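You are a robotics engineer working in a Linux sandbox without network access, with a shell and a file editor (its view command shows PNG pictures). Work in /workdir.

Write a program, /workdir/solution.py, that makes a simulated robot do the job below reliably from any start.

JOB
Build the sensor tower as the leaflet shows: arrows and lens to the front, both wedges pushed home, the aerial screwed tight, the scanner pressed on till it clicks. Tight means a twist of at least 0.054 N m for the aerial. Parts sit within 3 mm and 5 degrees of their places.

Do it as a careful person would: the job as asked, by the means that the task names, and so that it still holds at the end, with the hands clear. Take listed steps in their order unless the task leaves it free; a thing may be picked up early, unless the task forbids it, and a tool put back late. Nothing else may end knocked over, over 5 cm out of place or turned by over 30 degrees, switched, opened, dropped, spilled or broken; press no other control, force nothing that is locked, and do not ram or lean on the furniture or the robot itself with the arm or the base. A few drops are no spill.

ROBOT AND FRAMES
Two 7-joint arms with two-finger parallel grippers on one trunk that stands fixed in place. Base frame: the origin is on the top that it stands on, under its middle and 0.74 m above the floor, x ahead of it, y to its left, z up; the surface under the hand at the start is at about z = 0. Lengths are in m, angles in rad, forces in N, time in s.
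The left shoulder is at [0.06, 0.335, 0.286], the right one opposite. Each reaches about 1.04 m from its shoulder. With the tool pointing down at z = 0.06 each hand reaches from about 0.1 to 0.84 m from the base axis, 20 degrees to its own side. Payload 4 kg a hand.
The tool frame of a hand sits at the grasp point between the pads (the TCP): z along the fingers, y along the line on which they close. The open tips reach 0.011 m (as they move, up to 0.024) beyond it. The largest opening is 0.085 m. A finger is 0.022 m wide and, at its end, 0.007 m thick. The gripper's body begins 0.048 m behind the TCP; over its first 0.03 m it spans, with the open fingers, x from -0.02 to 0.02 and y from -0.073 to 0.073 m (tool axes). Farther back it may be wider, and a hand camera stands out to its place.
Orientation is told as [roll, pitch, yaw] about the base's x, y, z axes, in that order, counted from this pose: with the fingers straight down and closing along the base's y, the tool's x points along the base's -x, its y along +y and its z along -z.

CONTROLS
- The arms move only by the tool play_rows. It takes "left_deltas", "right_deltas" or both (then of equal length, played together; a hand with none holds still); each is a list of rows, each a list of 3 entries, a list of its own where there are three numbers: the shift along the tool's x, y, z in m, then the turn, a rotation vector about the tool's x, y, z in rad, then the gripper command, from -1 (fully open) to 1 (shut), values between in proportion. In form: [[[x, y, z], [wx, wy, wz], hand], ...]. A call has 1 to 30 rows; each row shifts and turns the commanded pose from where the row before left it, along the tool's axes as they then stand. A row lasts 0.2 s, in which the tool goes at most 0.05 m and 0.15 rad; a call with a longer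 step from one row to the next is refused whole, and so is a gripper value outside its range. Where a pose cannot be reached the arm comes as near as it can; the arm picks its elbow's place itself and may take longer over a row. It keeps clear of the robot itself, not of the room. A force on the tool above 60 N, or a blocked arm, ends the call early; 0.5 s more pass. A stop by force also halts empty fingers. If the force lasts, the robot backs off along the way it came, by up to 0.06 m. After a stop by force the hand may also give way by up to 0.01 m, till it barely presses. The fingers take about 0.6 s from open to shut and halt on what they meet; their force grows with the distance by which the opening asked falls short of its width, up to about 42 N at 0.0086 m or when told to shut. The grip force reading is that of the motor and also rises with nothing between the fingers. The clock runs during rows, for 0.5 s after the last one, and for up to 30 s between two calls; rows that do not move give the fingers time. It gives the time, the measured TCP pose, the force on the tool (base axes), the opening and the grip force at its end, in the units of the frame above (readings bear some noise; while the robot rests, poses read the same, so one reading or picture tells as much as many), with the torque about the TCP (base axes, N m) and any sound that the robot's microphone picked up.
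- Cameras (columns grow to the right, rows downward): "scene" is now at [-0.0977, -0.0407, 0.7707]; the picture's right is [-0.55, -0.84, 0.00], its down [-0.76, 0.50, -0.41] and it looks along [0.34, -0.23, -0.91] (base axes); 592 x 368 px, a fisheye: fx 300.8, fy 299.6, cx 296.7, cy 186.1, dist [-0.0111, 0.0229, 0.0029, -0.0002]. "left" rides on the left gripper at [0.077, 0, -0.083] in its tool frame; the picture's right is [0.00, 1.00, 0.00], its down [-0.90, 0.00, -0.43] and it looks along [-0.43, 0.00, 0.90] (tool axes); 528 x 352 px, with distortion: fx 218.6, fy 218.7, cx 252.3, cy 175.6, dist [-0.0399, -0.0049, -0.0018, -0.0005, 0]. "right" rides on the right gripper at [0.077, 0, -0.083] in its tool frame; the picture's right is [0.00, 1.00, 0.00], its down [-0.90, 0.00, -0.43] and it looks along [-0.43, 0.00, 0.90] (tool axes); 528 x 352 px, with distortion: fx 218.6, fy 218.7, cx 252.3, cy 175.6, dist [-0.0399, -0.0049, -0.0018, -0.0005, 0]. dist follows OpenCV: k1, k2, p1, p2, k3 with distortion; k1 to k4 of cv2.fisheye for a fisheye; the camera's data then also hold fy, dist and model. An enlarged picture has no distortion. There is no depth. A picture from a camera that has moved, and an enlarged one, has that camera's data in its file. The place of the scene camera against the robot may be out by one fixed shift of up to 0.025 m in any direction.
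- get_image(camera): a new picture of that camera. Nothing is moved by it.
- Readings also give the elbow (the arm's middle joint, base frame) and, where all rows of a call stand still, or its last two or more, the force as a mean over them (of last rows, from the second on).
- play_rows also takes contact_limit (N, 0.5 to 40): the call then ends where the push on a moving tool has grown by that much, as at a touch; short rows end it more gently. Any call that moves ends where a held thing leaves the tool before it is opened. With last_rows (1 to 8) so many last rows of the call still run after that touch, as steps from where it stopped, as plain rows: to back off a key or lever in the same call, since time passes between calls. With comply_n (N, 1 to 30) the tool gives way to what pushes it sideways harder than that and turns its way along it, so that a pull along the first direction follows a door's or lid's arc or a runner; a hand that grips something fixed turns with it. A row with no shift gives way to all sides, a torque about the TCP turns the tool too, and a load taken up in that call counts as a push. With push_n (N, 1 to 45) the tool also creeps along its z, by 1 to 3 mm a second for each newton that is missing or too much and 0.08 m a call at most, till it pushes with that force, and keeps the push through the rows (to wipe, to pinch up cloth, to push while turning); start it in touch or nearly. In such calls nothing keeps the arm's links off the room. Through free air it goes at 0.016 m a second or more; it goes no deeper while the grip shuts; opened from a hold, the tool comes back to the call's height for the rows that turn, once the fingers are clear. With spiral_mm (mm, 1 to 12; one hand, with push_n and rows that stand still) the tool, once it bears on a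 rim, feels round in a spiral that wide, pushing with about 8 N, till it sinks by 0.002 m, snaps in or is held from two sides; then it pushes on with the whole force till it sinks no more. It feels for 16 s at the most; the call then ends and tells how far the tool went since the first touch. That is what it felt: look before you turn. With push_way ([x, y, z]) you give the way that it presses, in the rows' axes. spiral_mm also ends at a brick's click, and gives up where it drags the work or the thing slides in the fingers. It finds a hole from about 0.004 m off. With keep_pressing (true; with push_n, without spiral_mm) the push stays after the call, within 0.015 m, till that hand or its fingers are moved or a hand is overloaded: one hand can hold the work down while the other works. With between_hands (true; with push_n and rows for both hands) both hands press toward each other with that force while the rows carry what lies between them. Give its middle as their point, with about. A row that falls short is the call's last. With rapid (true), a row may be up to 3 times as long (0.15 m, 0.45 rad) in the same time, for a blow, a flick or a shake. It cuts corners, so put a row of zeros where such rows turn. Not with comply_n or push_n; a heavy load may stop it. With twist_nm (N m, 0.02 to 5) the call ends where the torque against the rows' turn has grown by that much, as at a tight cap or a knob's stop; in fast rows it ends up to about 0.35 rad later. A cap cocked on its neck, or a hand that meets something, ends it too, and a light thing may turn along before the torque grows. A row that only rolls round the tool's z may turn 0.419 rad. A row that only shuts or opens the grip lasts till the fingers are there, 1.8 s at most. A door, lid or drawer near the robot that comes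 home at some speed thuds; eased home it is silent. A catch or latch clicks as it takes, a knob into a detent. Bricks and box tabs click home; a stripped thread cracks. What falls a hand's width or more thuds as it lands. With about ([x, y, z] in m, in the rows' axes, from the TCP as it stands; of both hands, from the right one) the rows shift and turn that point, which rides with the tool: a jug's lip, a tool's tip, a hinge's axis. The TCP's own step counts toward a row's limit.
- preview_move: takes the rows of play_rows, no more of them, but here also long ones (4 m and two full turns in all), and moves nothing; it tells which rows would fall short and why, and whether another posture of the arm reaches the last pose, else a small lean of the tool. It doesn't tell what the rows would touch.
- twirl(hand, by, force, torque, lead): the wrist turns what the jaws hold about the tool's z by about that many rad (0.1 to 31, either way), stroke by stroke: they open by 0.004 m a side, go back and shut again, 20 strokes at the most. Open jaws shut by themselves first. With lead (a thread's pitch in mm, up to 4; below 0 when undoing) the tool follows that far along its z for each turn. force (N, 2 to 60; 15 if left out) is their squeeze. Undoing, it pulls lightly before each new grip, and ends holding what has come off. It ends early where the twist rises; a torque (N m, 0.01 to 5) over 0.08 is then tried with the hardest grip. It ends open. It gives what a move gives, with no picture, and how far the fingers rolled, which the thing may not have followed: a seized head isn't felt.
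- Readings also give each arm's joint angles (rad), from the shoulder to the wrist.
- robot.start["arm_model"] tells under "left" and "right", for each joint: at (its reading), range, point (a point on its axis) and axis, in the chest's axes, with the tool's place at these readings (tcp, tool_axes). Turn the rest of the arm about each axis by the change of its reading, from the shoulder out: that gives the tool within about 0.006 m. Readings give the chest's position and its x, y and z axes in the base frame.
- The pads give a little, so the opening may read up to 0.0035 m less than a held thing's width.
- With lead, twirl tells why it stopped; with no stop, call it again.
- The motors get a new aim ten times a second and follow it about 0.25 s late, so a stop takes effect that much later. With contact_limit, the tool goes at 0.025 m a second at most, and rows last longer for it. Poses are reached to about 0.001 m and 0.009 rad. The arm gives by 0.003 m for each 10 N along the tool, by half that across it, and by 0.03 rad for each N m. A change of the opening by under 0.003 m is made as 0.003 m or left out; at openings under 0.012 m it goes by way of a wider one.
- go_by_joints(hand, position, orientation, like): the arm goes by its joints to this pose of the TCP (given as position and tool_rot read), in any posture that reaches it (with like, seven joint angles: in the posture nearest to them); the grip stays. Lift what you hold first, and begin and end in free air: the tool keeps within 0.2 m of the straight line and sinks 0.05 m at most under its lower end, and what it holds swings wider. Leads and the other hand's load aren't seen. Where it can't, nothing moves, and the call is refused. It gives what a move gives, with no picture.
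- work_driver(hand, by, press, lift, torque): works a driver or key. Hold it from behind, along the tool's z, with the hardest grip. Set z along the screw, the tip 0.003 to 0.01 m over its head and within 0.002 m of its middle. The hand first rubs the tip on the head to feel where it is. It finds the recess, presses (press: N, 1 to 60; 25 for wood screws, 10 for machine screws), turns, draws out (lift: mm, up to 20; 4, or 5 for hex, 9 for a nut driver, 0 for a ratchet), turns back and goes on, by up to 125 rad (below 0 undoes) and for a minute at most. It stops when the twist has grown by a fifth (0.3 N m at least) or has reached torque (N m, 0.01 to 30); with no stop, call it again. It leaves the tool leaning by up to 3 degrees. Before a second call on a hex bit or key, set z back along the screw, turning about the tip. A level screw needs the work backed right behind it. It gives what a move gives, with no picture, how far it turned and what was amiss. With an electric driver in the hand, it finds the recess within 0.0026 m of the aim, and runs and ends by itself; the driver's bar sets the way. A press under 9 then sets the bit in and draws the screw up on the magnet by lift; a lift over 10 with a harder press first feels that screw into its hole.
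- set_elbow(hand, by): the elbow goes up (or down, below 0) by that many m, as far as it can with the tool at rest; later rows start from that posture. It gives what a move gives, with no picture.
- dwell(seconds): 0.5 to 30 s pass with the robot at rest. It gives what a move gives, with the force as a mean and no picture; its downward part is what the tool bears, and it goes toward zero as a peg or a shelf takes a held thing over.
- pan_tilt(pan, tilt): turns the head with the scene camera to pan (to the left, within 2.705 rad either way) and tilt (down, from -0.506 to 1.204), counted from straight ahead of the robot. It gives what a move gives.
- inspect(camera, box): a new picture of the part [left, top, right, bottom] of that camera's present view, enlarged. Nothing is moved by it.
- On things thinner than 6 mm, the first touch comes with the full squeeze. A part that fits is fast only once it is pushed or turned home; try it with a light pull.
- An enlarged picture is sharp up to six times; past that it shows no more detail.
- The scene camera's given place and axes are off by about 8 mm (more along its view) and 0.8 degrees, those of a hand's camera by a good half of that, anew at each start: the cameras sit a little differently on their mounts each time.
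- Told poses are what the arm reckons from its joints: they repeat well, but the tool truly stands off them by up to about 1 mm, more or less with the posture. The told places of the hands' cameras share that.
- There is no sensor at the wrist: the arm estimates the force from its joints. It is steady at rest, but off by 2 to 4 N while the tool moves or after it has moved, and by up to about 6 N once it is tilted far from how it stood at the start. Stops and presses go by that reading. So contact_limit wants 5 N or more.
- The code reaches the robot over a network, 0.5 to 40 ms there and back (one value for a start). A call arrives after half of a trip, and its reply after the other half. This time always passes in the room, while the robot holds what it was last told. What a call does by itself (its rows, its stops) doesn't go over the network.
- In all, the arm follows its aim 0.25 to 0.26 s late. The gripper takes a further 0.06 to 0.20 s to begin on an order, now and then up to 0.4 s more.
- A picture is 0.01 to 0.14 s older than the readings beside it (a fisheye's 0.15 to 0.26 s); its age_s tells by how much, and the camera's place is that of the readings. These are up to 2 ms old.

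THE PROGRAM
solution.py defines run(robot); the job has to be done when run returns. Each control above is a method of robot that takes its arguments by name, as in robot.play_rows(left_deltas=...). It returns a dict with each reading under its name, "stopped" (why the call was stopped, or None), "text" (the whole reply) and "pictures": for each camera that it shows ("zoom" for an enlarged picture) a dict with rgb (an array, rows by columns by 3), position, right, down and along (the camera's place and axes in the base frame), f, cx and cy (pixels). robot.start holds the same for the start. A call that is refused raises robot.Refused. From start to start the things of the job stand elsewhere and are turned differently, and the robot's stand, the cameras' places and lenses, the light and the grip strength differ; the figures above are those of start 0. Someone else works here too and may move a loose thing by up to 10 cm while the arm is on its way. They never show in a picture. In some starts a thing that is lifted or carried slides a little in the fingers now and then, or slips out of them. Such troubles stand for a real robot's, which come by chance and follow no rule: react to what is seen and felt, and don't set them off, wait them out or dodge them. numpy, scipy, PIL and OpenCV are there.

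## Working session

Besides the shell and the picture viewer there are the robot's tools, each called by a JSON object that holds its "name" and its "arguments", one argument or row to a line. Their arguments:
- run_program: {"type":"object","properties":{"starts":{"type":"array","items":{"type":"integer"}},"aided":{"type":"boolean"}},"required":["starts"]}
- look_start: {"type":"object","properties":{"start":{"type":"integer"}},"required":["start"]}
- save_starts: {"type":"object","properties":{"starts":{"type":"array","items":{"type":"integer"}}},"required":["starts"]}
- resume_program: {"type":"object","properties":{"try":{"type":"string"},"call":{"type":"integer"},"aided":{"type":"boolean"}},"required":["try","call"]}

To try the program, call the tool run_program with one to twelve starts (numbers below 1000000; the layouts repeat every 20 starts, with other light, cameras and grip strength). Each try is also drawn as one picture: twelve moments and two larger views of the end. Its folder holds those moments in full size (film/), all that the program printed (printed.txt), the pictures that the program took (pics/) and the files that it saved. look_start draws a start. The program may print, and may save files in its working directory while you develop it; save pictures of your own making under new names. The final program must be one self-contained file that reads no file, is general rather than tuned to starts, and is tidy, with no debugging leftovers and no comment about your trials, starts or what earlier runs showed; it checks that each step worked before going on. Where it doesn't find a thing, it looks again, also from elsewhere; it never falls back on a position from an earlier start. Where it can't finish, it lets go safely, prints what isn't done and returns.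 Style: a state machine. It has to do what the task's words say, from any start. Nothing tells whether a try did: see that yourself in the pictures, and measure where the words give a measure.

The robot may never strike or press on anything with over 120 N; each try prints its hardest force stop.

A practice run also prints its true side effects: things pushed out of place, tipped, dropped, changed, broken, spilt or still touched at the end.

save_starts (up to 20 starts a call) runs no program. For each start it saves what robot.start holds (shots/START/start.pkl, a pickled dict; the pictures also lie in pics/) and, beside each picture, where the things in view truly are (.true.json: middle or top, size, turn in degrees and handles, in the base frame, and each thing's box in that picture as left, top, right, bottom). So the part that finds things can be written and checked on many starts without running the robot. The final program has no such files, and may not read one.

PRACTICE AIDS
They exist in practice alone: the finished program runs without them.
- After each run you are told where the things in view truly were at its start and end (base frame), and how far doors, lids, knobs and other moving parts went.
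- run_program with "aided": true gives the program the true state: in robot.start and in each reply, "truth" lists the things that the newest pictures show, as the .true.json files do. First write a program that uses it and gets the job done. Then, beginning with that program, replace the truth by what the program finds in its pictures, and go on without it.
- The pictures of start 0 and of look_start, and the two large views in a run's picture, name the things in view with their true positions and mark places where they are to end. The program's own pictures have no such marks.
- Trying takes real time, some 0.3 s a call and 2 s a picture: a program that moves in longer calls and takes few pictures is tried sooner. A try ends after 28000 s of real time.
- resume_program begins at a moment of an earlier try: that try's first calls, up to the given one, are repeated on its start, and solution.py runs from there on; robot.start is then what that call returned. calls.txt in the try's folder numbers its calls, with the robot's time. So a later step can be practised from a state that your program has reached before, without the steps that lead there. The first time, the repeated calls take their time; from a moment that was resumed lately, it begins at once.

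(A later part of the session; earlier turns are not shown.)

{"name": "run_program", "arguments": {
  "starts": [199,200,201,202,203,204,205,206,207,208,209,210]
}}

```text
start 199: the program ran to its end; ended at 1113 s after 550 calls; force stops 0; side effects: none; picture: runs/041_start199/film.png
truly, at the start (base frame, m): tower base middle [0.273, 0.075, 0.011], turned -86.0 degrees; gyro module middle [0.216, -0.133, 0.011], turned 93.0 degrees; tabbed side wall middle [0.323, 0.316, 0.07], turned -108.0 degrees; tabbed side wall middle [0.371, 0.301, 0.07], turned -108.0 degrees; notched front panel middle [0.228, 0.347, 0.047], turned -108.0 degrees; windowed rear panel middle [0.276, 0.331, 0.047], turned -108.0 degrees; camera middle [0.111, -0.023, 0.015], turned -112.0 degrees; roof plate middle [0.34, -0.127, 0.012], turned -87.0 degrees; wedge middle [0.23, -0.276, 0.013], turned -116.0 degrees; wedge middle [0.212, -0.345, 0.013], turned -97.0 degrees; laser scanner middle [0.047, 0.136, 0.024], turned -137.0 degrees; aerial middle [0.319, 0.221, 0.055], turned -108.0 degrees; leaflet middle [0.534, 0.045, 0.133], turned -90.0 degrees; panel holder middle [0.295, 0.309, 0.017], turned -108.0 degrees
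truly, at the end (base frame, m): tower base middle [0.273, 0.075, 0.011], turned -86.0 degrees; gyro module middle [0.273, 0.076, 0.028], turned -86.0 degrees; tabbed side wall middle [0.276, 0.03, 0.063], turned -176.0 degrees; tabbed side wall middle [0.269, 0.12, 0.063], turned -176.0 degrees; notched front panel middle [0.228, 0.071, 0.052], turned -86.0 degrees; windowed rear panel middle [0.318, 0.078, 0.052], turned -86.0 degrees; camera middle [0.222, 0.071, 0.071], turned -86.0 degrees; roof plate middle [0.272, 0.075, 0.099], turned -86.0 degrees; wedge middle [0.268, 0.123, 0.112], turned 94.0 degrees; wedge middle [0.276, 0.027, 0.112], turned -85.0 degrees; laser scanner middle [0.272, 0.075, 0.123], turned -148.0 degrees; aerial middle [0.322, 0.022, 0.145], turned -142.0 degrees
carry: the arm was stopped: stopped (left hand): the held thing left the tool; the commanded pose is now the measured one
carry: the arm was stopped: stopped (left hand): the held thing left the tool; the commanded pose is now the measured one
The tower is built.

start 200: the program ran to its end; ended at 803 s after 403 calls; force stops 0; side effects: none; picture: runs/041_start200/film.png
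truly, at the start (base frame, m): tower base middle [0.229, -0.056, 0.011], turned -177.0 degrees; gyro module middle [0.167, -0.197, 0.011], turned 52.0 degrees; tabbed side wall middle [0.375, 0.195, 0.07], turned -90.0 degrees; tabbed side wall middle [0.425, 0.195, 0.07], turned -90.0 degrees; notched front panel middle [0.275, 0.195, 0.047], turned -90.0 degrees; windowed rear panel middle [0.325, 0.195, 0.047], turned -90.0 degrees; camera middle [0.406, -0.02, 0.015], turned -122.0 degrees; roof plate middle [0.405, -0.272, 0.012], turned -88.0 degrees; wedge middle [0.294, -0.314, 0.013], turned -118.0 degrees; wedge middle [0.328, -0.436, 0.013], turned -97.0 degrees; laser scanner middle [0.189, 0.128, 0.024], turned -82.0 degrees; aerial middle [0.4, 0.103, 0.055], turned -90.0 degrees; leaflet middle [0.584, -0.055, 0.133], turned -90.0 degrees; panel holder middle [0.35, 0.18, 0.017], turned -90.0 degrees
truly, at the end (base frame, m): tower base middle [0.229, -0.055, 0.011], turned -177.0 degrees; gyro module middle [0.229, -0.055, 0.028], turned -176.0 degrees; tabbed side wall middle [0.185, -0.058, 0.063], turned -86.0 degrees; tabbed side wall middle [0.275, -0.052, 0.063], turned -86.0 degrees; notched front panel middle [0.227, -0.011, 0.052], turned -176.0 degrees; windowed rear panel middle [0.233, -0.1, 0.052], turned -176.0 degrees; camera middle [0.226, -0.005, 0.071], turned -176.0 degrees; roof plate middle [0.23, -0.055, 0.099], turned -176.0 degrees; wedge middle [0.277, -0.052, 0.112], turned 3.0 degrees; wedge middle [0.182, -0.058, 0.112], turned -176.0 degrees; laser scanner middle [0.23, -0.055, 0.123], turned -75.0 degrees; aerial middle [0.177, -0.105, 0.145], turned -25.0 degrees
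The tower is built.

start 201: the program ran to its end; ended at 885 s after 420 calls; force stops 0; side effects: none; picture: runs/041_start201/film.png
truly, at the start (base frame, m): tower base middle [0.251, 0.091, 0.011], turned -102.0 degrees; gyro module middle [0.0, 0.116, 0.011], turned 135.0 degrees; tabbed side wall middle [0.269, 0.354, 0.07], turned -94.0 degrees; tabbed side wall middle [0.319, 0.351, 0.07], turned -94.0 degrees; notched front panel middle [0.169, 0.361, 0.047], turned -94.0 degrees; windowed rear panel middle [0.219, 0.358, 0.047], turned -94.0 degrees; camera middle [0.087, -0.083, 0.015], turned 111.0 degrees; roof plate middle [0.253, -0.118, 0.012], turned -91.0 degrees; wedge middle [0.217, -0.293, 0.013], turned -88.0 degrees; wedge middle [0.346, -0.202, 0.013], turned -80.0 degrees; laser scanner middle [0.082, 0.103, 0.024], turned -77.0 degrees; aerial middle [0.287, 0.261, 0.055], turned -94.0 degrees; leaflet middle [0.478, 0.017, 0.133], turned -92.0 degrees; panel holder middle [0.243, 0.341, 0.017], turned -94.0 degrees
truly, at the end (base frame, m): tower base middle [0.25, 0.092, 0.011], turned -103.0 degrees; tabbed side wall middle [0.24, 0.048, 0.063], turned 167.0 degrees; tabbed side wall middle [0.259, 0.136, 0.063], turned 167.0 degrees; notched front panel middle [0.206, 0.102, 0.052], turned 77.0 degrees; camera middle [0.2, 0.103, 0.071], turned -103.0 degrees; roof plate middle [0.249, 0.092, 0.099], turned -103.0 degrees; wedge middle [0.239, 0.045, 0.112], turned -102.0 degrees; wedge middle [0.259, 0.138, 0.112], turned 78.0 degrees; laser scanner middle [0.249, 0.092, 0.123], turned -90.0 degrees; aerial middle [0.282, 0.027, 0.145], turned -144.0 degrees
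The tower is built.

start 202: the program ran to its end; ended at 998 s after 501 calls; force stops 0; side effects: none; picture: runs/041_start202/film.png
truly, at the start (base frame, m): tower base middle [0.31, -0.067, 0.011], turned -86.0 degrees; gyro module middle [0.097, -0.195, 0.011], turned -145.0 degrees; tabbed side wall middle [0.367, 0.205, 0.07], turned -93.0 degrees; tabbed side wall middle [0.417, 0.203, 0.07], turned -93.0 degrees; notched front panel middle [0.267, 0.209, 0.047], turned -93.0 degrees; windowed rear panel middle [0.317, 0.207, 0.047], turned -93.0 degrees; camera middle [0.179, -0.134, 0.015], turned -66.0 degrees; roof plate middle [0.35, -0.278, 0.012], turned -95.0 degrees; wedge middle [0.219, -0.282, 0.013], turned -124.0 degrees; wedge middle [0.333, -0.449, 0.013], turned -100.0 degrees; laser scanner middle [0.106, 0.017, 0.024], turned -103.0 degrees; aerial middle [0.387, 0.112, 0.055], turned -93.0 degrees; leaflet middle [0.572, -0.131, 0.133], turned -88.0 degrees; panel holder middle [0.341, 0.191, 0.017], turned -93.0 degrees
truly, at the end (base frame, m): tower base middle [0.31, -0.065, 0.011], turned -86.0 degrees; tabbed side wall middle [0.312, -0.11, 0.063], turned -177.0 degrees; tabbed side wall middle [0.307, -0.02, 0.063], turned -176.0 degrees; notched front panel middle [0.265, -0.068, 0.052], turned -87.0 degrees; windowed rear panel middle [0.355, -0.062, 0.052], turned -87.0 degrees; camera middle [0.259, -0.068, 0.071], turned -87.0 degrees; roof plate middle [0.309, -0.065, 0.099], turned -86.0 degrees; wedge middle [0.306, -0.017, 0.112], turned 94.0 degrees; wedge middle [0.312, -0.112, 0.112], turned -86.0 degrees; laser scanner middle [0.309, -0.065, 0.123], turned -115.0 degrees; aerial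 middle [0.359, -0.118, 0.145], turned -101.0 degrees
lift: the hand was stopped: stopped in row 8 (left hand): the held thing left the tool; the commanded pose is now the measured one
lift: the hand was stopped: stopped in row 7 (left hand): the held thing left the tool; the commanded pose is now the measured one
The tower is built.

start 203: the program ran to its end; ended at 883 s after 426 calls; force stops 0; side effects: none; picture: runs/041_start203/film.png
truly, at the start (base frame, m): tower base middle [0.276, 0.034, 0.011], turned -94.0 degrees; gyro module middle [0.081, 0.046, 0.011], turned 120.0 degrees; tabbed side wall middle [0.38, 0.325, 0.07], turned -87.0 degrees; tabbed side wall middle [0.429, 0.327, 0.07], turned -87.0 degrees; notched front panel middle [0.28, 0.32, 0.047], turned -87.0 degrees; windowed rear panel middle [0.33, 0.322, 0.047], turned -87.0 degrees; camera middle [0.079, -0.098, 0.015], turned 135.0 degrees; roof plate middle [0.371, -0.173, 0.012], turned -99.0 degrees; wedge middle [0.322, -0.317, 0.013], turned -118.0 degrees; wedge middle [0.261, -0.246, 0.013], turned -95.0 degrees; laser scanner middle [0.191, 0.2, 0.024], turned -101.0 degrees; aerial middle [0.409, 0.234, 0.055], turned -87.0 degrees; leaflet middle [0.572, -0.027, 0.133], turned -92.0 degrees; panel holder middle [0.355, 0.309, 0.017], turned -87.0 degrees
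truly, at the end (base frame, m): tower base middle [0.276, 0.034, 0.011], turned -94.0 degrees; tabbed side wall middle [0.272, -0.011, 0.063], turned 176.0 degrees; tabbed side wall middle [0.278, 0.079, 0.063], turned 176.0 degrees; notched front panel middle [0.231, 0.037, 0.052], turned -94.0 degrees; windowed rear panel middle [0.32, 0.031, 0.052], turned -94.0 degrees; camera middle [0.224, 0.038, 0.071], turned -93.0 degrees; roof plate middle [0.275, 0.034, 0.099], turned -94.0 degrees; wedge middle [0.278, 0.082, 0.112], turned 86.0 degrees; wedge middle [0.272, -0.013, 0.112], turned -93.0 degrees; laser scanner middle [0.275, 0.034, 0.123], turned -132.0 degrees; aerial middle [0.317, -0.024, 0.145], turned -138.0 degrees
The tower is built.

start 204: the program ran to its end; ended at 754 s after 378 calls; force stops 0; side effects: none; picture: runs/041_start204/film.png
truly, at the start (base frame, m): tower base middle [0.29, -0.009, 0.011], turned -89.0 degrees; gyro module middle [0.131, -0.133, 0.011], turned -97.0 degrees; tabbed side wall middle [0.382, 0.219, 0.07], turned -93.0 degrees; tabbed side wall middle [0.432, 0.216, 0.07], turned -93.0 degrees; notched front panel middle [0.282, 0.223, 0.047], turned -93.0 degrees; windowed rear panel middle [0.332, 0.221, 0.047], turned -93.0 degrees; camera middle [0.056, -0.113, 0.015], turned 13.0 degrees; roof plate middle [0.356, -0.217, 0.012], turned -80.0 degrees; wedge middle [0.268, -0.347, 0.013], turned -79.0 degrees; wedge middle [0.248, -0.235, 0.013], turned -100.0 degrees; laser scanner middle [0.106, 0.004, 0.024], turned -85.0 degrees; aerial middle [0.403, 0.126, 0.055], turned -93.0 degrees; leaflet middle [0.584, -0.005, 0.133], turned -90.0 degrees; panel holder middle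 [0.357, 0.205, 0.017], turned -93.0 degrees
truly, at the end (base frame, m): tower base middle [0.29, -0.009, 0.011], turned -89.0 degrees; tabbed side wall middle [0.291, -0.054, 0.063], turned -179.0 degrees; tabbed side wall middle [0.288, 0.036, 0.063], turned -179.0 degrees; notched front panel middle [0.245, -0.01, 0.052], turned -88.0 degrees; windowed rear panel middle [0.335, -0.007, 0.052], turned -88.0 degrees; camera middle [0.239, -0.01, 0.071], turned -89.0 degrees; roof plate middle [0.289, -0.009, 0.099], turned -88.0 degrees; wedge middle [0.291, -0.057, 0.112], turned -88.0 degrees; wedge middle [0.288, 0.039, 0.112], turned 92.0 degrees; laser scanner middle [0.289, -0.009, 0.123], turned -82.0 degrees; aerial middle [0.337, -0.063, 0.145], turned -85.0 degrees
The tower is built.

start 205: the program ran to its end; ended at 1025 s after 513 calls; force stops 0; side effects: none; picture: runs/041_start205/film.png
truly, at the start (base frame, m): tower base middle [0.368, 0.085, 0.011], turned -80.0 degrees; gyro module middle [0.178, -0.062, 0.011], turned 19.0 degrees; tabbed side wall middle [0.308, 0.393, 0.07], turned -83.0 degrees; tabbed side wall middle [0.357, 0.399, 0.07], turned -83.0 degrees; notched front panel middle [0.208, 0.38, 0.047], turned -83.0 degrees; windowed rear panel middle [0.258, 0.387, 0.047], turned -83.0 degrees; camera middle [0.169, 0.043, 0.015], turned -140.0 degrees; roof plate middle [0.371, -0.127, 0.012], turned -84.0 degrees; wedge middle [0.238, -0.235, 0.013], turned -88.0 degrees; wedge middle [0.485, -0.197, 0.013], turned -65.0 degrees; laser scanner middle [0.2, 0.211, 0.024], turned -80.0 degrees; aerial middle [0.344, 0.305, 0.055], turned -83.0 degrees; leaflet middle [0.584, 0.095, 0.133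], turned -90.0 degrees; panel holder middle [0.285, 0.375, 0.017], turned -83.0 degrees
truly, at the end (base frame, m): tower base middle [0.364, 0.078, 0.011], turned -80.0 degrees; tabbed side wall middle [0.373, 0.033, 0.063], turned -170.0 degrees; tabbed side wall middle [0.356, 0.122, 0.063], turned -170.0 degrees; notched front panel middle [0.32, 0.07, 0.052], turned -80.0 degrees; windowed rear panel middle [0.409, 0.086, 0.052], turned -80.0 degrees; camera middle [0.314, 0.069, 0.071], turned -79.0 degrees; roof plate middle [0.364, 0.078, 0.099], turned -80.0 degrees; wedge middle [0.373, 0.031, 0.112], turned -80.0 degrees; wedge middle [0.356, 0.125, 0.112], turned 100.0 degrees; laser scanner middle [0.364, 0.078, 0.123], turned -112.0 degrees; aerial middle [0.42, 0.031, 0.145], turned -137.0 degrees
sink: the left wall doesn't go in
The tower is built.

start 206: the program ran to its end; ended at 784 s after 392 calls; force stops 0; side effects: none; picture: runs/041_start206/film.png
truly, at the start (base frame, m): tower base middle [0.316, -0.083, 0.011], turned 178.0 degrees; gyro module middle [0.151, -0.241, 0.011], turned 132.0 degrees; tabbed side wall middle [0.345, 0.246, 0.07], turned -79.0 degrees; tabbed side wall middle [0.394, 0.255, 0.07], turned -79.0 degrees; notched front panel middle [0.247, 0.226, 0.047], turned -79.0 degrees; windowed rear panel middle [0.296, 0.236, 0.047], turned -79.0 degrees; camera middle [0.174, -0.08, 0.015], turned 80.0 degrees; roof plate middle [0.358, -0.274, 0.012], turned -97.0 degrees; wedge middle [0.247, -0.387, 0.013], turned -64.0 degrees; wedge middle [0.418, -0.43, 0.013], turned -93.0 degrees; laser scanner middle [0.153, 0.076, 0.024], turned -88.0 degrees; aerial middle [0.388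, 0.16, 0.055], turned -79.0 degrees; leaflet middle [0.572, -0.048, 0.133], turned -89.0 degrees; panel holder middle [0.324, 0.226, 0.017], turned -79.0 degrees
truly, at the end (base frame, m): tower base middle [0.319, -0.082, 0.011], turned 177.0 degrees; tabbed side wall middle [0.274, -0.081, 0.063], turned -93.0 degrees; tabbed side wall middle [0.364, -0.084, 0.063], turned -93.0 degrees; notched front panel middle [0.321, -0.038, 0.052], turned 178.0 degrees; windowed rear panel middle [0.317, -0.127, 0.052], turned 178.0 degrees; camera middle [0.321, -0.032, 0.071], turned 178.0 degrees; roof plate middle [0.319, -0.082, 0.099], turned 178.0 degrees; wedge middle [0.367, -0.084, 0.112], turned -2.0 degrees; wedge middle [0.271, -0.081, 0.112], turned 178.0 degrees; laser scanner middle [0.319, -0.082, 0.123], turned -94.0 degrees; aerial middle [0.262, -0.126, 0.145], turned -30.0 degrees
The tower is built.

start 207: the program ran to its end; ended at 763 s after 377 calls; force stops 0; side effects: none; picture: runs/041_start207/film.png
truly, at the start (base frame, m): tower base middle [0.269, -0.074, 0.011], turned -91.0 degrees; gyro module middle [0.418, -0.04, 0.011], turned -93.0 degrees; tabbed side wall middle [0.383, 0.23, 0.07], turned -90.0 degrees; tabbed side wall middle [0.433, 0.23, 0.07], turned -90.0 degrees; notched front panel middle [0.283, 0.231, 0.047], turned -90.0 degrees; windowed rear panel middle [0.333, 0.231, 0.047], turned -90.0 degrees; camera middle [0.101, -0.142, 0.015], turned 173.0 degrees; roof plate middle [0.34, -0.278, 0.012], turned -87.0 degrees; wedge middle [0.299, -0.42, 0.013], turned -105.0 degrees; wedge middle [0.482, -0.351, 0.013], turned -52.0 degrees; laser scanner middle [0.267, 0.071, 0.024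], turned -100.0 degrees; aerial middle [0.408, 0.138, 0.055], turned -90.0 degrees; leaflet middle [0.584, -0.055, 0.133], turned -90.0 degrees; panel holder middle [0.358, 0.215, 0.017], turned -90.0 degrees
truly, at the end (base frame, m): tower base middle [0.269, -0.075, 0.011], turned -90.0 degrees; gyro module middle [0.269, -0.076, 0.028], turned -90.0 degrees; tabbed side wall middle [0.268, -0.121, 0.063], turned 180.0 degrees; tabbed side wall middle [0.269, -0.03, 0.063], turned 180.0 degrees; notched front panel middle [0.224, -0.075, 0.052], turned -90.0 degrees; windowed rear panel middle [0.314, -0.076, 0.052], turned -90.0 degrees; camera middle [0.218, -0.076, 0.071], turned -90.0 degrees; roof plate middle [0.269, -0.075, 0.099], turned -90.0 degrees; wedge middle [0.269, -0.124, 0.112], turned -89.0 degrees; wedge middle [0.269, -0.028, 0.112], turned 90.0 degrees; laser scanner middle [0.269, -0.076, 0.123], turned -91.0 degrees; aerial middle [0.315, -0.132, 0.145], turned -56.0 degrees
The tower is built.

start 208: the program ran to its end; ended at 757 s after 385 calls; force stops 0; side effects: none; picture: runs/041_start208/film.png
truly, at the start (base frame, m): tower base middle [0.339, 0.088, 0.011], turned -91.0 degrees; gyro module middle [0.069, -0.085, 0.011], turned -110.0 degrees; tabbed side wall middle [0.381, 0.31, 0.07], turned -89.0 degrees; tabbed side wall middle [0.431, 0.311, 0.07], turned -89.0 degrees; notched front panel middle [0.281, 0.31, 0.047], turned -89.0 degrees; windowed rear panel middle [0.331, 0.31, 0.047], turned -89.0 degrees; camera middle [0.239, -0.09, 0.015], turned -4.0 degrees; roof plate middle [0.391, -0.164, 0.012], turned -86.0 degrees; wedge middle [0.226, -0.289, 0.013], turned -114.0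 degrees; wedge middle [0.408, -0.308, 0.013], turned -97.0 degrees; laser scanner middle [0.161, 0.111, 0.024], turned -90.0 degrees; aerial middle [0.406, 0.219, 0.055], turned -89.0 degrees; leaflet middle [0.582, 0.037, 0.133], turned -89.0 degrees; panel holder middle [0.356, 0.295, 0.017], turned -89.0 degrees
truly, at the end (base frame, m): tower base middle [0.338, 0.087, 0.011], turned -92.0 degrees; tabbed side wall middle [0.336, 0.042, 0.063], turned 178.0 degrees; tabbed side wall middle [0.339, 0.132, 0.063], turned 178.0 degrees; notched front panel middle [0.293, 0.089, 0.052], turned -92.0 degrees; windowed rear panel middle [0.383, 0.085, 0.052], turned -92.0 degrees; camera middle [0.287, 0.088, 0.071], turned -92.0 degrees; roof plate middle [0.337, 0.087, 0.099], turned -92.0 degrees; wedge middle [0.339, 0.134, 0.112], turned 88.0 degrees; wedge middle [0.336, 0.039, 0.112], turned -91.0 degrees; laser scanner middle [0.337, 0.087, 0.123], turned -96.0 degrees; aerial middle [0.382, 0.029, 0.145], turned -135.0 degrees
The tower is built.

start 209: the program ran to its end; ended at 775 s after 380 calls; force stops 0; side effects: none; picture: runs/041_start209/film.png
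truly, at the start (base frame, m): tower base middle [0.313, 0.091, 0.011], turned -100.0 degrees; gyro module middle [0.169, 0.14, 0.011], turned -146.0 degrees; tabbed side wall middle [0.372, 0.389, 0.07], turned -79.0 degrees; tabbed side wall middle [0.421, 0.398, 0.07], turned -79.0 degrees; notched front panel middle [0.274, 0.37, 0.047], turned -79.0 degrees; windowed rear panel middle [0.323, 0.379, 0.047], turned -79.0 degrees; camera middle [0.113, -0.116, 0.015], turned -102.0 degrees; roof plate middle [0.366, -0.123, 0.012], turned -94.0 degrees; wedge middle [0.28, -0.278, 0.013], turned -90.0 degrees; wedge middle [0.406, -0.276, 0.013], turned -73.0 degrees; laser scanner middle [0.134, 0.242, 0.024], turned -143.0 degrees; aerial middle [0.414, 0.303, 0.055], turned -79.0 degrees; leaflet middle [0.584, 0.095, 0.133], turned -90.0 degrees; panel holder middle [0.35, 0.369, 0.017], turned -79.0 degrees
truly, at the end (base frame, m): tower base middle [0.313, 0.091, 0.011], turned -100.0 degrees; gyro module middle [0.313, 0.09, 0.028], turned -99.0 degrees; tabbed side wall middle [0.305, 0.046, 0.063], turned 170.0 degrees; tabbed side wall middle [0.32, 0.135, 0.063], turned 170.0 degrees; notched front panel middle [0.268, 0.098, 0.052], turned -99.0 degrees; windowed rear panel middle [0.357, 0.083, 0.052], turned -100.0 degrees; camera middle [0.263, 0.099, 0.071], turned -100.0 degrees; roof plate middle [0.312, 0.091, 0.099], turned -99.0 degrees; wedge middle [0.304, 0.044, 0.112], turned -99.0 degrees; wedge middle [0.32, 0.138, 0.112], turned 81.0 degrees; laser scanner middle [0.312, 0.091, 0.123], turned 178.0 degrees; aerial middle [0.349, 0.028, 0.145], turned -158.0 degrees
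The tower is built.

start 210: the program ran to its end; ended at 1001 s after 505 calls; force stops 0; side effects: none; picture: runs/041_start210/film.png
truly, at the start (base frame, m): tower base middle [0.328, 0.079, 0.011], turned 88.0 degrees; gyro module middle [0.186, 0.031, 0.011], turned -74.0 degrees; tabbed side wall middle [0.38, 0.312, 0.07], turned -89.0 degrees; tabbed side wall middle [0.43, 0.312, 0.07], turned -89.0 degrees; notched front panel middle [0.28, 0.311, 0.047], turned -89.0 degrees; windowed rear panel middle [0.33, 0.311, 0.047], turned -89.0 degrees; camera middle [0.122, 0.06, 0.015], turned -141.0 degrees; roof plate middle [0.336, -0.124, 0.012], turned -94.0 degrees; wedge middle [0.249, -0.275, 0.013], turned -108.0 degrees; wedge middle [0.437, -0.167, 0.013], turned -70.0 degrees; laser scanner middle [0.164, 0.207, 0.024], turned -1.0 degrees; aerial middle [0.406, 0.22, 0.055], turned -89.0 degrees; leaflet middle [0.58, 0.094, 0.133], turned -88.0 degrees; panel holder middle [0.356, 0.297, 0.017], turned -89.0 degrees
truly, at the end (base frame, m): tower base middle [0.327, 0.079, 0.011], turned 87.0 degrees; tabbed side wall middle [0.329, 0.124, 0.063], turned 177.0 degrees; tabbed side wall middle [0.325, 0.034, 0.063], turned 177.0 degrees; notched front panel middle [0.372, 0.077, 0.052], turned -93.0 degrees; windowed rear panel middle [0.282, 0.081, 0.052], turned -93.0 degrees; roof plate middle [0.328, 0.079, 0.099], turned 87.0 degrees; wedge middle [0.326, 0.031, 0.112], turned -92.0 degrees; wedge middle [0.33, 0.127, 0.112], turned 88.0 degrees; laser scanner middle [0.328, 0.079, 0.123], turned -46.0 degrees; aerial middle [0.284, 0.137, 0.145], turned -91.0 degrees
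carry: the arm was stopped: stopped (left hand): the held thing left the tool; the commanded pose is now the measured one
The tower is built.
```

View /workdir/runs/041_start210/film.png

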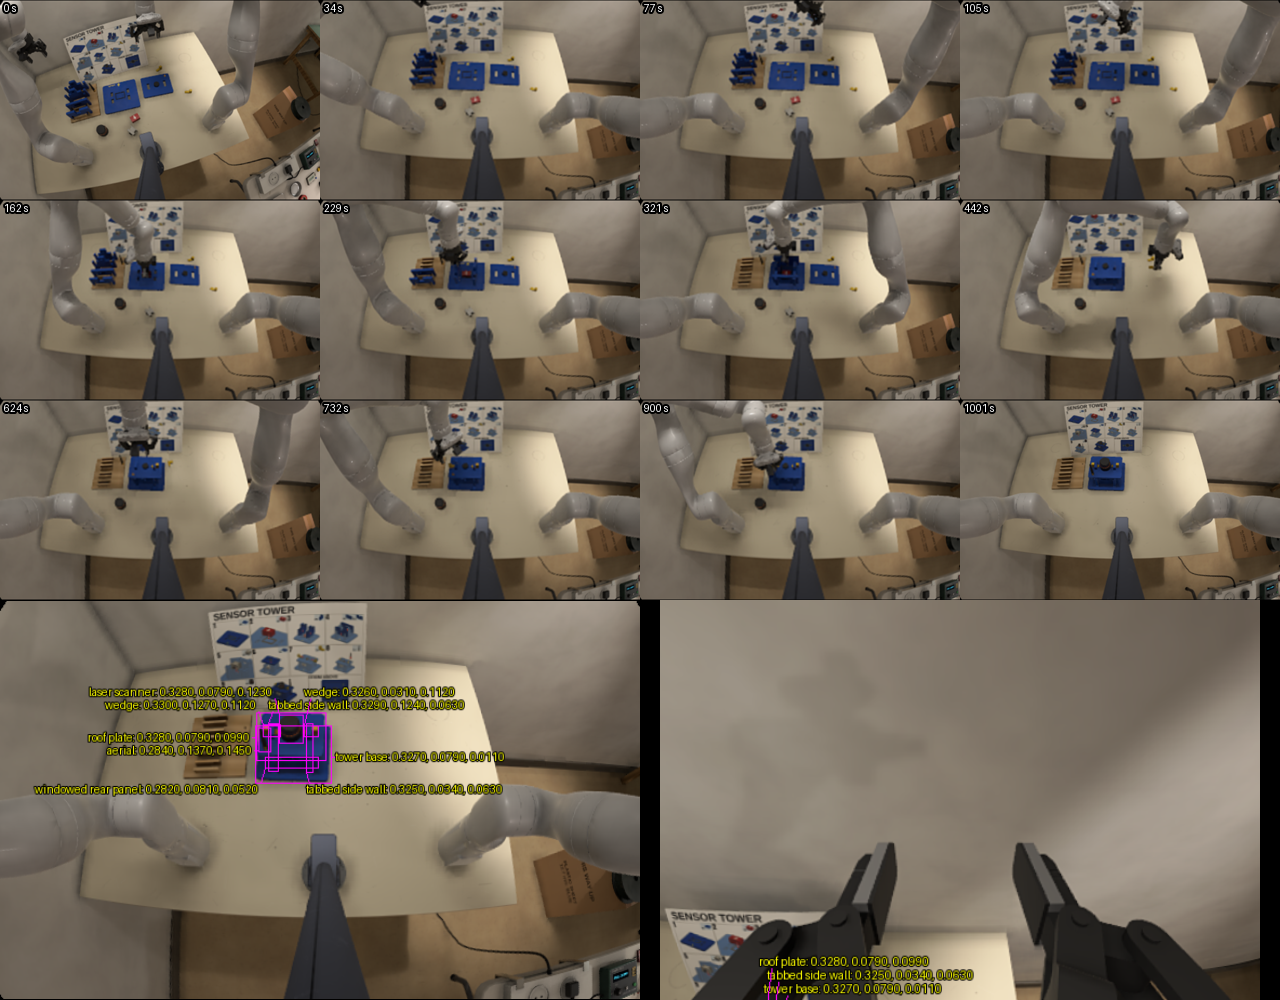

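```bash
cd /workdir && ls runs/041_start210 runs/041_start210/film && ls runs/041_start210/pics | wc -l && cp solution.py bak/solution_041.py
```

```text
runs/041_start210:
calls.txt
film
film.png
pics
printed.txt
solution.py

runs/041_start210/film:
00_0s.png
01_34s.png
02_77s.png
03_105s.png
04_162s.png
05_229s.png
06_321s.png
07_442s.png
08_624s.png
09_732s.png
10_900s.png
11_1001s.png
292
```

```bash
cd /workdir && cat dev/g_job.py | sed -n 1,330p
```

```text
# ---------------------------------------------------------------- the job

TOUCH = 7  # the push, in N, that counts as a touch
SEATED = 0.0015  # how near to its seat a part has to come before it is let go
TWIST, PITCH = 0.08, 1.0  # the aerial's torque in N m, and its thread in mm
STRIDE = 0.8  # the most that a joint turns in one call
PATIENCE = 12  # how many mishaps are borne with one part; putting it down counts as half of one


class Job:
    """The state machine: each state is a method that returns the next state, or None at the end."""

    def __init__(self, robot):
        self.link = Link(robot)
        self.arms = [Arm(self.link, name) for name in ("left", "right")]
        self.world = World(self.arms)
        self.sight = Sight(self.link, self.world)
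        self.arm = None  # the arm that isn't parked
        self.part = self.plan = self.tool = self.goal = None
        self.hold = None  # the pose of the part in the tool frame while it is held
        self.mishaps = collections.Counter()
        self.unsure = []  # the built-in parts that are to be looked over

    def run(self):
        state = self.begin
        state = resumed(self) or state  #DBG
        while state:
            trace_state(self, state)  #DBG
            try:
                state = state()
            except Exception as trouble:
                print(f"{state.__name__}: {trouble}")
                note("!!", trouble); trace_trouble(self, trouble)  #DBG
                self.mishaps[self.part] += 1
                if state in (self.give_up, self.park):
                    state = self.report
                else:
                    state = self.recover if self.mishaps[self.part] <= PATIENCE else self.give_up

    # ---- moves that the states share

    def swing(self, arm, q, splits=3):
        """Goes to a posture in short strides, since a long one strays from the straight line of the joints."""
        if np.abs(q - arm.q).max() < STRIDE:
            try:
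                if not arm.swing(q):
                    raise Trouble(f"the arm was stopped: {self.link.reply['stopped']}")
                return
            except self.link.robot.Refused:
                if not splits:
                    raise
                splits -= 1
        self.swing(arm, (arm.q + q) / 2, splits)
        self.swing(arm, q, splits)

    def travel(self, q):
        load = [] if self.hold is None else [(self.part.shape, self.hold)]
        path = None if q is None else self.world.route(self.arm, q, self.arm.gap, load and self.part, load)
        if path is None:
            raise Trouble("there is no free way")
        for posture in path:
            self.swing(self.arm, posture)

    def use(self, arm):
        """Parks the arm in use unless it is this one."""
        if self.arm and self.arm is not arm:
            self.travel(self.arm.PARKED)
        self.arm = arm

    def ease(self, *legs, limit=TOUCH):
        if not self.arm.glide(*legs, contact_limit=limit):
            raise Trouble(f"the hand was stopped: {self.link.reply['stopped']}")

    def holding(self):
        return abs(self.arm.gap - self.plan.grip.width + MM) < 0.003 and self.arm.grip == 1

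    def check_hold(self):
        if not self.holding():
            raise Trouble(f"the {self.part.name} isn't in the fingers")

    def let_go(self, width):
        """Opens the fingers from this width and draws the hand back."""
        self.arm.set_gap(width + DROP_SPARE)
        self.hold = None
        self.ease((self.arm.aim @ shift(z=-HOVER), 0.005), limit=12)

    def look_round(self, centre, half):
        """Pictures of the space round this place from three sides, by the hand that gets round it best."""
        world, views = self.world, []
        rounds = [(arm, world.vantages(arm, centre, min(0.35, 0.2 + half), 3)) for arm in self.arms]
        arm, postures = max(rounds, key=lambda pair: np.ptp([q[6] for q in pair[1]] or [0]) + (pair[0] is self.arm))
        for q in postures:
            self.use(arm)
            self.travel(q)
            if not views:
                self.sight.view_tower(arm)
            views.append(arm.look(square(*centre[:2], half, centre[2], centre[2])))
        return views

    def measure(self):
        """Looks at the held part and the tower together, and renews the goal."""
        arm, part, world = self.arm, self.part, self.world
        self.check_hold()
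        seen = self.sight.held(arm, part, self.hold, self.plan.grip)
        if seen is None:
            raise Trouble(f"the {part.name} isn't seen in the hand")
        self.hold = seen
        base = self.sight.mates(arm, part, self.hold)
        if base is None:
            raise Trouble("the tower isn't where it was")
        self.goal = world.seat(part, self.goal.turn, base)

    def way(self):
        return self.goal.T[:3, :3] @ self.part.kind.way

    def short(self):
        """How far the held part still is from its seat."""
        return (self.goal.T - self.arm.T @ self.hold)[:3, 3] @ self.way()

    def lined_up(self, short):
        """The tool's pose with the held part this far before its seat."""
        return shift(*-short * self.way()) @ self.goal.T @ inv(self.hold)

    def advance(self, limit):
        """Moves the part on towards its seat till it touches, slowly where it may meet something."""
        start, short = self.arm.aim, self.short()
        marks = [(mark + margin, step) for mark in [*self.part.kind.entries, 0.0]
                 for margin, step in ((0.005, 0.004), (-0.003, 0.001))]
        legs = []
        for left, step in marks:
            if left < min([short] + [gone for gone, _ in legs]):
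                legs.append((left, step))
        self.arm.glide(*((shift(*self.way() * (short - left)) @ start, step) for left, step in legs),
                       contact_limit=limit)
        note("   advanced", round(self.short() / MM, 1), O6(self.goal.T, self.arm.T @ self.hold))  #DBG
        self.check_hold()

    def press(self, rows, force, **options):
        self.arm.stand(rows, push_n=force, push_way=(self.way() @ self.arm.T[:3, :3]).tolist(), **options)
        note("   pressed", round(self.short() / MM, 1), O6(self.goal.T, self.arm.T @ self.hold))  #DBG
        self.check_hold()

    # ---- getting to know the workplace

    def begin(self):
        self.use(None)
        for arm in self.arms:
            self.swing(arm, arm.PARKED)
        self.world.base = None
        self.sight.face_table()
        self.sight.room()
        self.sight.survey()
        return self.calibrate

    def calibrate(self):
        """Looks at the base from several sides with each hand, to learn how the cameras sit."""
        world = self.world
        for arm in self.arms:
            self.use(arm)
            seen = []
            for q in world.vantages(arm, world.base[:3, 3], 0.3, 3):
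                self.travel(q)
                view = arm.look(corners_of([(BASE, world.base)], 0.03))
                start = self.sight.roughly(view, (0.004, 0.02, 0.02)).T
                found = fit([view], world.tower(), start, [0.005] * 3 + [0.02] * 3, 0.004, [(COLUMN, HERE)])
                note("   calibrate", round(found.support, 2), P6(found.T))  #DBG
                if found.support > 0.7:
                    seen.append((view, found))
                    world.base = levelled(found.T)
            if len(seen) < 2:
                raise Trouble("the base isn't seen from the hand")
            self.sight.calibrate_hand(arm, seen)
        self.use(None)
        world.home = world.base
        self.sight.calibrate_head()
        self.sight.room()
        return self.survey

    def survey(self):
        """Looks over the table from the head, with both arms out of the way."""
        self.use(None)
        self.sight.loose_parts(self.sight.survey())
        return self.choose

    def search(self):
        """Follows the next lead to a missing part with a hand's camera. The last leads are all over the table."""
        world, part = self.world, self.part
        if not part.leads:
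            part.leads = [(np.array([x, y, 0.02]), 0.15)
                          for y in (-0.14, 0.14, -0.42, 0.42) for x in (0.25, 0.05, 0.48)]
            self.mishaps[part] += PATIENCE // 3
            if self.mishaps[part] > PATIENCE:
                raise Trouble(f"the {part.name} isn't in sight")
        centre, reach = part.leads.pop(0)
        views = self.look_round(centre, max(0.06, reach + part.shape.radius))
        score, T = self.sight.hunt(views, part, centre, reach) if len(views) > 1 else (0, None)
        if reach > CLOSE and score > LIKELY:
            part.leads.insert(0, (apply(T, part.shape.middle), CLOSE))
        if reach > CLOSE or score < PROVEN - 0.02 * self.mishaps[part]:
            return self.search
        if world.in_place(part, T, 0.0025) and not part.kind.stop:
            part.spot, part.done = part.seat @ world.entry(part, T)[0].turn, True
        else:
            part.T = T
        part.leads, part.berth = [], None
        return self.choose

    # ---- fetching a part

    def choose(self):
        """Takes the leaflet's next step and plans it."""
        world = self.world
        part = next((part for part in world.parts if not part.done), None)
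        if part is None:
            return self.inspect if self.unsure else self.park
        self.part, self.plan = part, None
        if self.mishaps[part] > PATIENCE:
            return self.give_up
        if part.T is None:
            return self.search
        if self.unsure:
            return self.inspect
        self.plan = (world.direct(part, world.holds(part, part.kind.grips, self.arm))
                     or world.staged(part, world.holds(part, part.kind.all_grips, self.arm)))
        if self.plan is None:
            return self.shove
        self.goal = self.plan.goal
        return self.approach

    def shove(self):
        """Frees a part that can't be gripped where it lies: pushes the tower a little aside, or else the part."""
        world, part = self.world, self.part
        aside = world.make_room(part)
        push = aside or world.shove(part)
        if push is None:
            raise Trouble(f"there is no way to take the {part.name}")
        arm, start, end, by = push
        self.use(arm)
        arm.set_gap(0)
        self.travel(world.posture(arm, start.T @ shift(z=-HOVER), start.swivel))
        self.ease((start.T, 0.004))
        self.ease((end, 0.003), (end @ shift(z=-HOVER), 0.005), limit=15 if aside else TOUCH)
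        self.mishaps[part] += 1
        if aside:
            world.base = shift(*by) @ world.base
            self.sight.view_tower(arm)
        else:
            part.lose(shift(*by) @ part.T)
        return self.survey

    def approach(self):
        """Brings the open hand over the part and measures it from there."""
        arm, grip, pick = self.plan[:3]
        part, planned = self.part, self.part.T
        self.use(arm)
        arm.set_gap(self.world.opening(part, pick.T, grip.width)[0])
        self.travel(self.world.posture(arm, pick.T @ shift(z=-HOVER), pick.swivel))
        if not self.sight.loose(arm, part, True):
            raise Trouble(f"the {part.name} isn't where it was")
        distance, angle = apart(planned, part.T)
        self.tool = part.T @ inv(planned) @ pick.T
        gap, room = self.world.opening(part, self.tool, grip.width)
        if distance > 0.015 or angle > 15 * DEG or room < 0 or gap < arm.gap - 0.005:
            self.mishaps[part] += 0.5
            return self.choose
        return self.grasp

    def grasp(self):
        arm, part, nominal = self.arm, self.part, inv(self.tool) @ self.part.T
        arm.glide((self.tool @ shift(z=-HOVER), 0.01))
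        self.ease((self.tool @ shift(z=-0.03), 0.005), (self.tool, 0.003))
        if not self.sight.loose(arm, part, False):
            raise Trouble(f"the {part.name} isn't between the fingers")
        arm.glide((part.T @ inv(nominal), 0.002))
        arm.set_gap(0)
        self.check_hold()
        x, _, z, _, pitch, _ = offset(arm.T, part.T @ inv(nominal))
        self.hold = pose((x, 0, z), (0, pitch, 0)) @ inv(self.plan.grip.T)
        part.T = part.berth = None
        goal, short = self.world.entry(part, arm.T @ self.hold)
        if short > part.kind.entries[0] + 0.003:
            return self.lift
        self.goal = goal
        self.measure()
        return self.slide_in if part.shape is WEDGE else self.sink

    def lift(self):
        self.ease((shift(z=LIFT) @ self.arm.aim, 0.004), limit=15)
        return self.carry

    def carry(self):
        self.check_hold()
        self.travel(self.world.posture(self.arm, self.goal.over @ inv(self.hold), self.plan.place.swivel))
        return self.set_down if self.goal.turn is None else self.lower

    def set_down(self):
        """Puts the part on the table, to be taken anew. A mark on it may show only now, so that is looked for."""
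        arm, part = self.arm, self.part
        self.check_hold()
        self.mishaps[part] += 0.5
        seen = self.sight.held(arm, part, self.hold, self.plan.grip)
        tool = self.goal.T @ inv(self.hold if seen is None else seen)
        arm.glide((shift(z=0.008) @ tool, 0.005), (shift(z=-0.003) @ tool, 0.001), contact_limit=TOUCH)
        part.T = self.goal.T
        self.let_go(self.plan.grip.width)
        if part.shape in MARKS:
            part.lose(part.T, CLOSE)
        return self.choose

    # ---- building it in

    def lower(self):
        """Brings the part from above the tower to just before where it goes in."""
        self.measure()
        self.arm.glide((self.goal.over @ inv(self.hold), 0.005))
        self.ease((self.goal.near @ inv(self.hold), 0.005))
        self.measure()
        self.arm.glide((self.goal.near @ inv(self.hold), 0.002))
        return self.slide_in if self.part.shape is WEDGE else self.sink

    def arrived(self):
        """Whether the held part has gone in as far as it goes by just sinking."""
        if self.short() > self.part.kind.stop + SEATED:
            self.measure()
        return self.short() < self.part.kind.stop + SEATED

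    def sink(self):
        """Lowers the part onto its seat. Where it catches, it is pushed, felt into place, and tried a little aside."""
```

```bash
cd /workdir && cat dev/g_job.py | sed -n 331,700p; head -5 runs/041_start210/calls.txt | cut -c1-300; grep -n -i twirl runs/041_start210/calls.txt | cut -c1-400
```

```text
        steps = (lambda: self.advance(8), lambda: self.press(3, 10), lambda: self.press(5, 10, spiral_mm=3))
        for x, y in ((0, 0), (1, 0), (-1, 0), (0, 1), (0, -1), (0, 0)):
            for step in steps if x == y else steps[:2]:
                step()
                if self.arrived():
                    return {AERIAL: self.screw_on, SCANNER: self.press_on}.get(self.part.shape, self.release)
            self.arm.glide((shift(x * MM, y * MM) @ self.lined_up(self.short() + 0.003), 0.002))
        raise Trouble(f"the {self.part.name} doesn't go in")

    def slide_in(self):
        """Starts a wedge through its tab. The light tower would slide along unfelt, so this goes by sight."""
        stop = self.part.kind.stop
        if self.short() > stop:
            self.arm.glide((shift(z=0.8 * MM) @ self.lined_up(stop), 0.002), contact_limit=10)
            self.measure()
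        note("   slid", round(self.short() / MM, 1), O6(self.goal.T, self.arm.T @ self.hold))  #DBG
        if self.short() > stop + 0.003:
            raise Trouble(f"the {self.part.name} doesn't go in")
        return self.release

    def screw_on(self):
        """Twirls the aerial till it is tight at a fresh grip, too."""
        arm, part = self.arm, self.part
        self.hold, part.T = None, self.goal.T
        for _ in range(5):
            reply = self.link.call("twirl", hand=arm.name, by=28.0, force=20, torque=TWIST, lead=PITCH)
            arm.aim, arm.grip = arm.T, 1 - 2 * arm.gap / FULL_GAP
            if arm.gap < self.plan.grip.width / 2:
                break
            if "twist" in str(reply["stopped"]) and reply["fingers rolled"] < 1.5:
                return self.release
        raise Trouble(f"the {part.name} doesn't get tight")

    def press_on(self):
        """Presses the scanner on its boss, harder and harder, till it clicks."""
        for force in (15, 20, 24, 28, 33, 38):
            if not self.link.clicked:
                self.press(6, force)
        if not self.link.clicked:
            raise Trouble(f"the {self.part.name} doesn't click")
        return self.release

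    def release(self):
        part = self.part
        part.spot, part.T, part.berth = part.seat @ self.goal.turn, None, None
        if part.shape is WEDGE:
            part.spot = part.seat @ shift(x=max(0.0, self.short()))
        self.let_go(self.plan.grip.width)
        return self.pinch if part.shape is WEDGE else self.verify

    def pinch(self):
        """Squeezes a wedge's head against its tab: that pushes it home without pushing the tower."""
        world, part = self.world, self.part
        gap = PINCHES[0].width + 2 * apart(part.seat, part.spot)[0] + 0.012
        picks = [(arm, grip, stop) for arm in self.arms
                 for grip, stop in world.picks(part, world.base @ part.seat, arm, PINCHES)
                 if world.hand_room(line(stop.T, stop.T @ shift(z=-HOVER)), [gap], part) > 0]
        if not picks:
            raise Trouble(f"there is no way to push the {part.name} home")
        arm, grip, stop = min(picks, key=lambda pick: 10 * lean_of(pick[2].T @ DOWN) + 3 * (pick[0] is not self.arm)
                              + np.abs(pick[2].q - pick[0].q).max())
        self.use(arm)
        arm.set_gap(gap)
        self.travel(world.posture(arm, stop.T @ shift(z=-0.05), stop.swivel))
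        self.sight.view_tower(arm)
        tool = world.base @ part.seat @ grip.T
        arm.glide((tool @ shift(z=-0.05), 0.005))
        self.ease((tool, 0.003))
        arm.set_gap(0)
        if abs(arm.gap - grip.width) > 1.2 * MM:
            raise Trouble(f"the {part.name} isn't home")
        part.spot = part.seat
        self.let_go(grip.width + 0.004)
        return self.verify

    def verify(self):
        """Checks with the hand clear that the part sits in its place; in doubt, from several sides."""
        part, sight = self.part, self.sight
        if not (sight.sits([sight.view_tower(self.arm)], part) or sight.sits(self.round_tower(), part)):
            raise Trouble(f"the {part.name} isn't in its place")
        part.done = True
        if all(each.done for each in self.world.parts):
            self.unsure = self.world.on_roof()
        return self.choose

    def round_tower(self):
        return self.look_round(apply(self.world.base, (0, 0, 0.1)), 0.1)

    # ---- mishaps and the end

    def recover(self):
        """Gets the hand clear after a mishap. A part that doesn't stay in the hand has to be found anew."""
        arm, part, world = self.arm, self.part, self.world
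        if part is None:
            return self.begin
        if self.plan:
            part.doubts[self.plan.arm, self.plan.grip] += 1
        last = part.T if part.spot is None else world.base @ part.spot
        if self.hold is not None:
            last = arm.T @ self.hold
            if self.holding() and world.entry(part, last)[1] > part.kind.entries[0] - 0.003:
                return self.withdraw
        near = arm and (self.hold is not None or world.hand_room([arm.T], [arm.gap]) < 0.02)
        if last is not None:
            part.lose(last)
            self.unsure = world.on_roof()
        if near:
            self.let_go(arm.gap if arm.grip == 1 else arm.gap - DROP_SPARE)
        return self.survey

    def withdraw(self):
        """Takes the held part away from the tower, finds that again and plans anew."""
        arm, part, world, grip = self.arm, self.part, self.world, self.plan.grip
        held = arm.aim @ self.hold
        if self.goal.turn is not None and apart(held, self.goal.T)[0] < 0.1:
            out = shift(*self.way() * min(0, self.short() - part.kind.entries[0] - 0.005)) @ arm.aim
            self.ease((out, 0.003), (shift(z=self.goal.over[2, 3] + 0.02 - (out @ self.hold)[2, 3]) @ out, 0.005),
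                      limit=20)
        elif held[2, 3] < 0.15:
            self.ease((shift(z=0.04) @ arm.aim, 0.004), limit=20)
        if self.goal.turn is not None and self.sight.mates(arm, part, self.hold) is None:
            self.travel(arm.PARKED)
            self.sight.survey()
        holds = [Hold(arm, grip, Stop(arm.T, arm.q, 0.0, arm.q[None]), 0.0)]
        again = grip in part.kind.grips and part.doubts[arm, grip] % 2
        plan = again and world.direct(part, holds) or world.staged(part, holds)
        if not plan:
            raise Trouble(f"there is no place for the {part.name}")
        self.plan, self.goal = plan, plan.goal
        return self.carry

    def inspect(self):
        """Looks over the parts on the roof, which a falling part or the hand may have knocked loose."""
        parts, self.unsure, self.plan = self.unsure, [], None
        views = self.round_tower()
        for self.part in parts:
            if not self.sight.sits(views, self.part):
                raise Trouble(f"the {self.part.name} isn't in its place")
        return self.choose

    def give_up(self):
        """Lowers what is held till it rests on something, lets go and parks the arm."""
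        if self.hold is not None and self.holding():
            drop = corners_of([(self.part.shape, self.arm.T @ self.hold)])[:, 2].min() + 0.003
            self.arm.glide((shift(z=-drop) @ self.arm.aim, 0.003), contact_limit=TOUCH)
            self.let_go(self.plan.grip.width)
        self.hold = None
        return self.park

    def park(self):
        self.use(None)
        return self.report

    def report(self):
        left = [part.name for part in self.world.parts if not part.done]
        print("Not done: " + ", ".join(left) if left else "The tower is built.")


def run(robot):
    Job(robot).run()
1 2.6 s go_by_joints
2 5.1 s go_by_joints
3 7.6 s go_by_joints
4 10.1 s go_by_joints
5 12.5 s go_by_joints
452:452 849.7 s twirl
453:453 899.6 s twirl
454:454 910.6 s twirl
```

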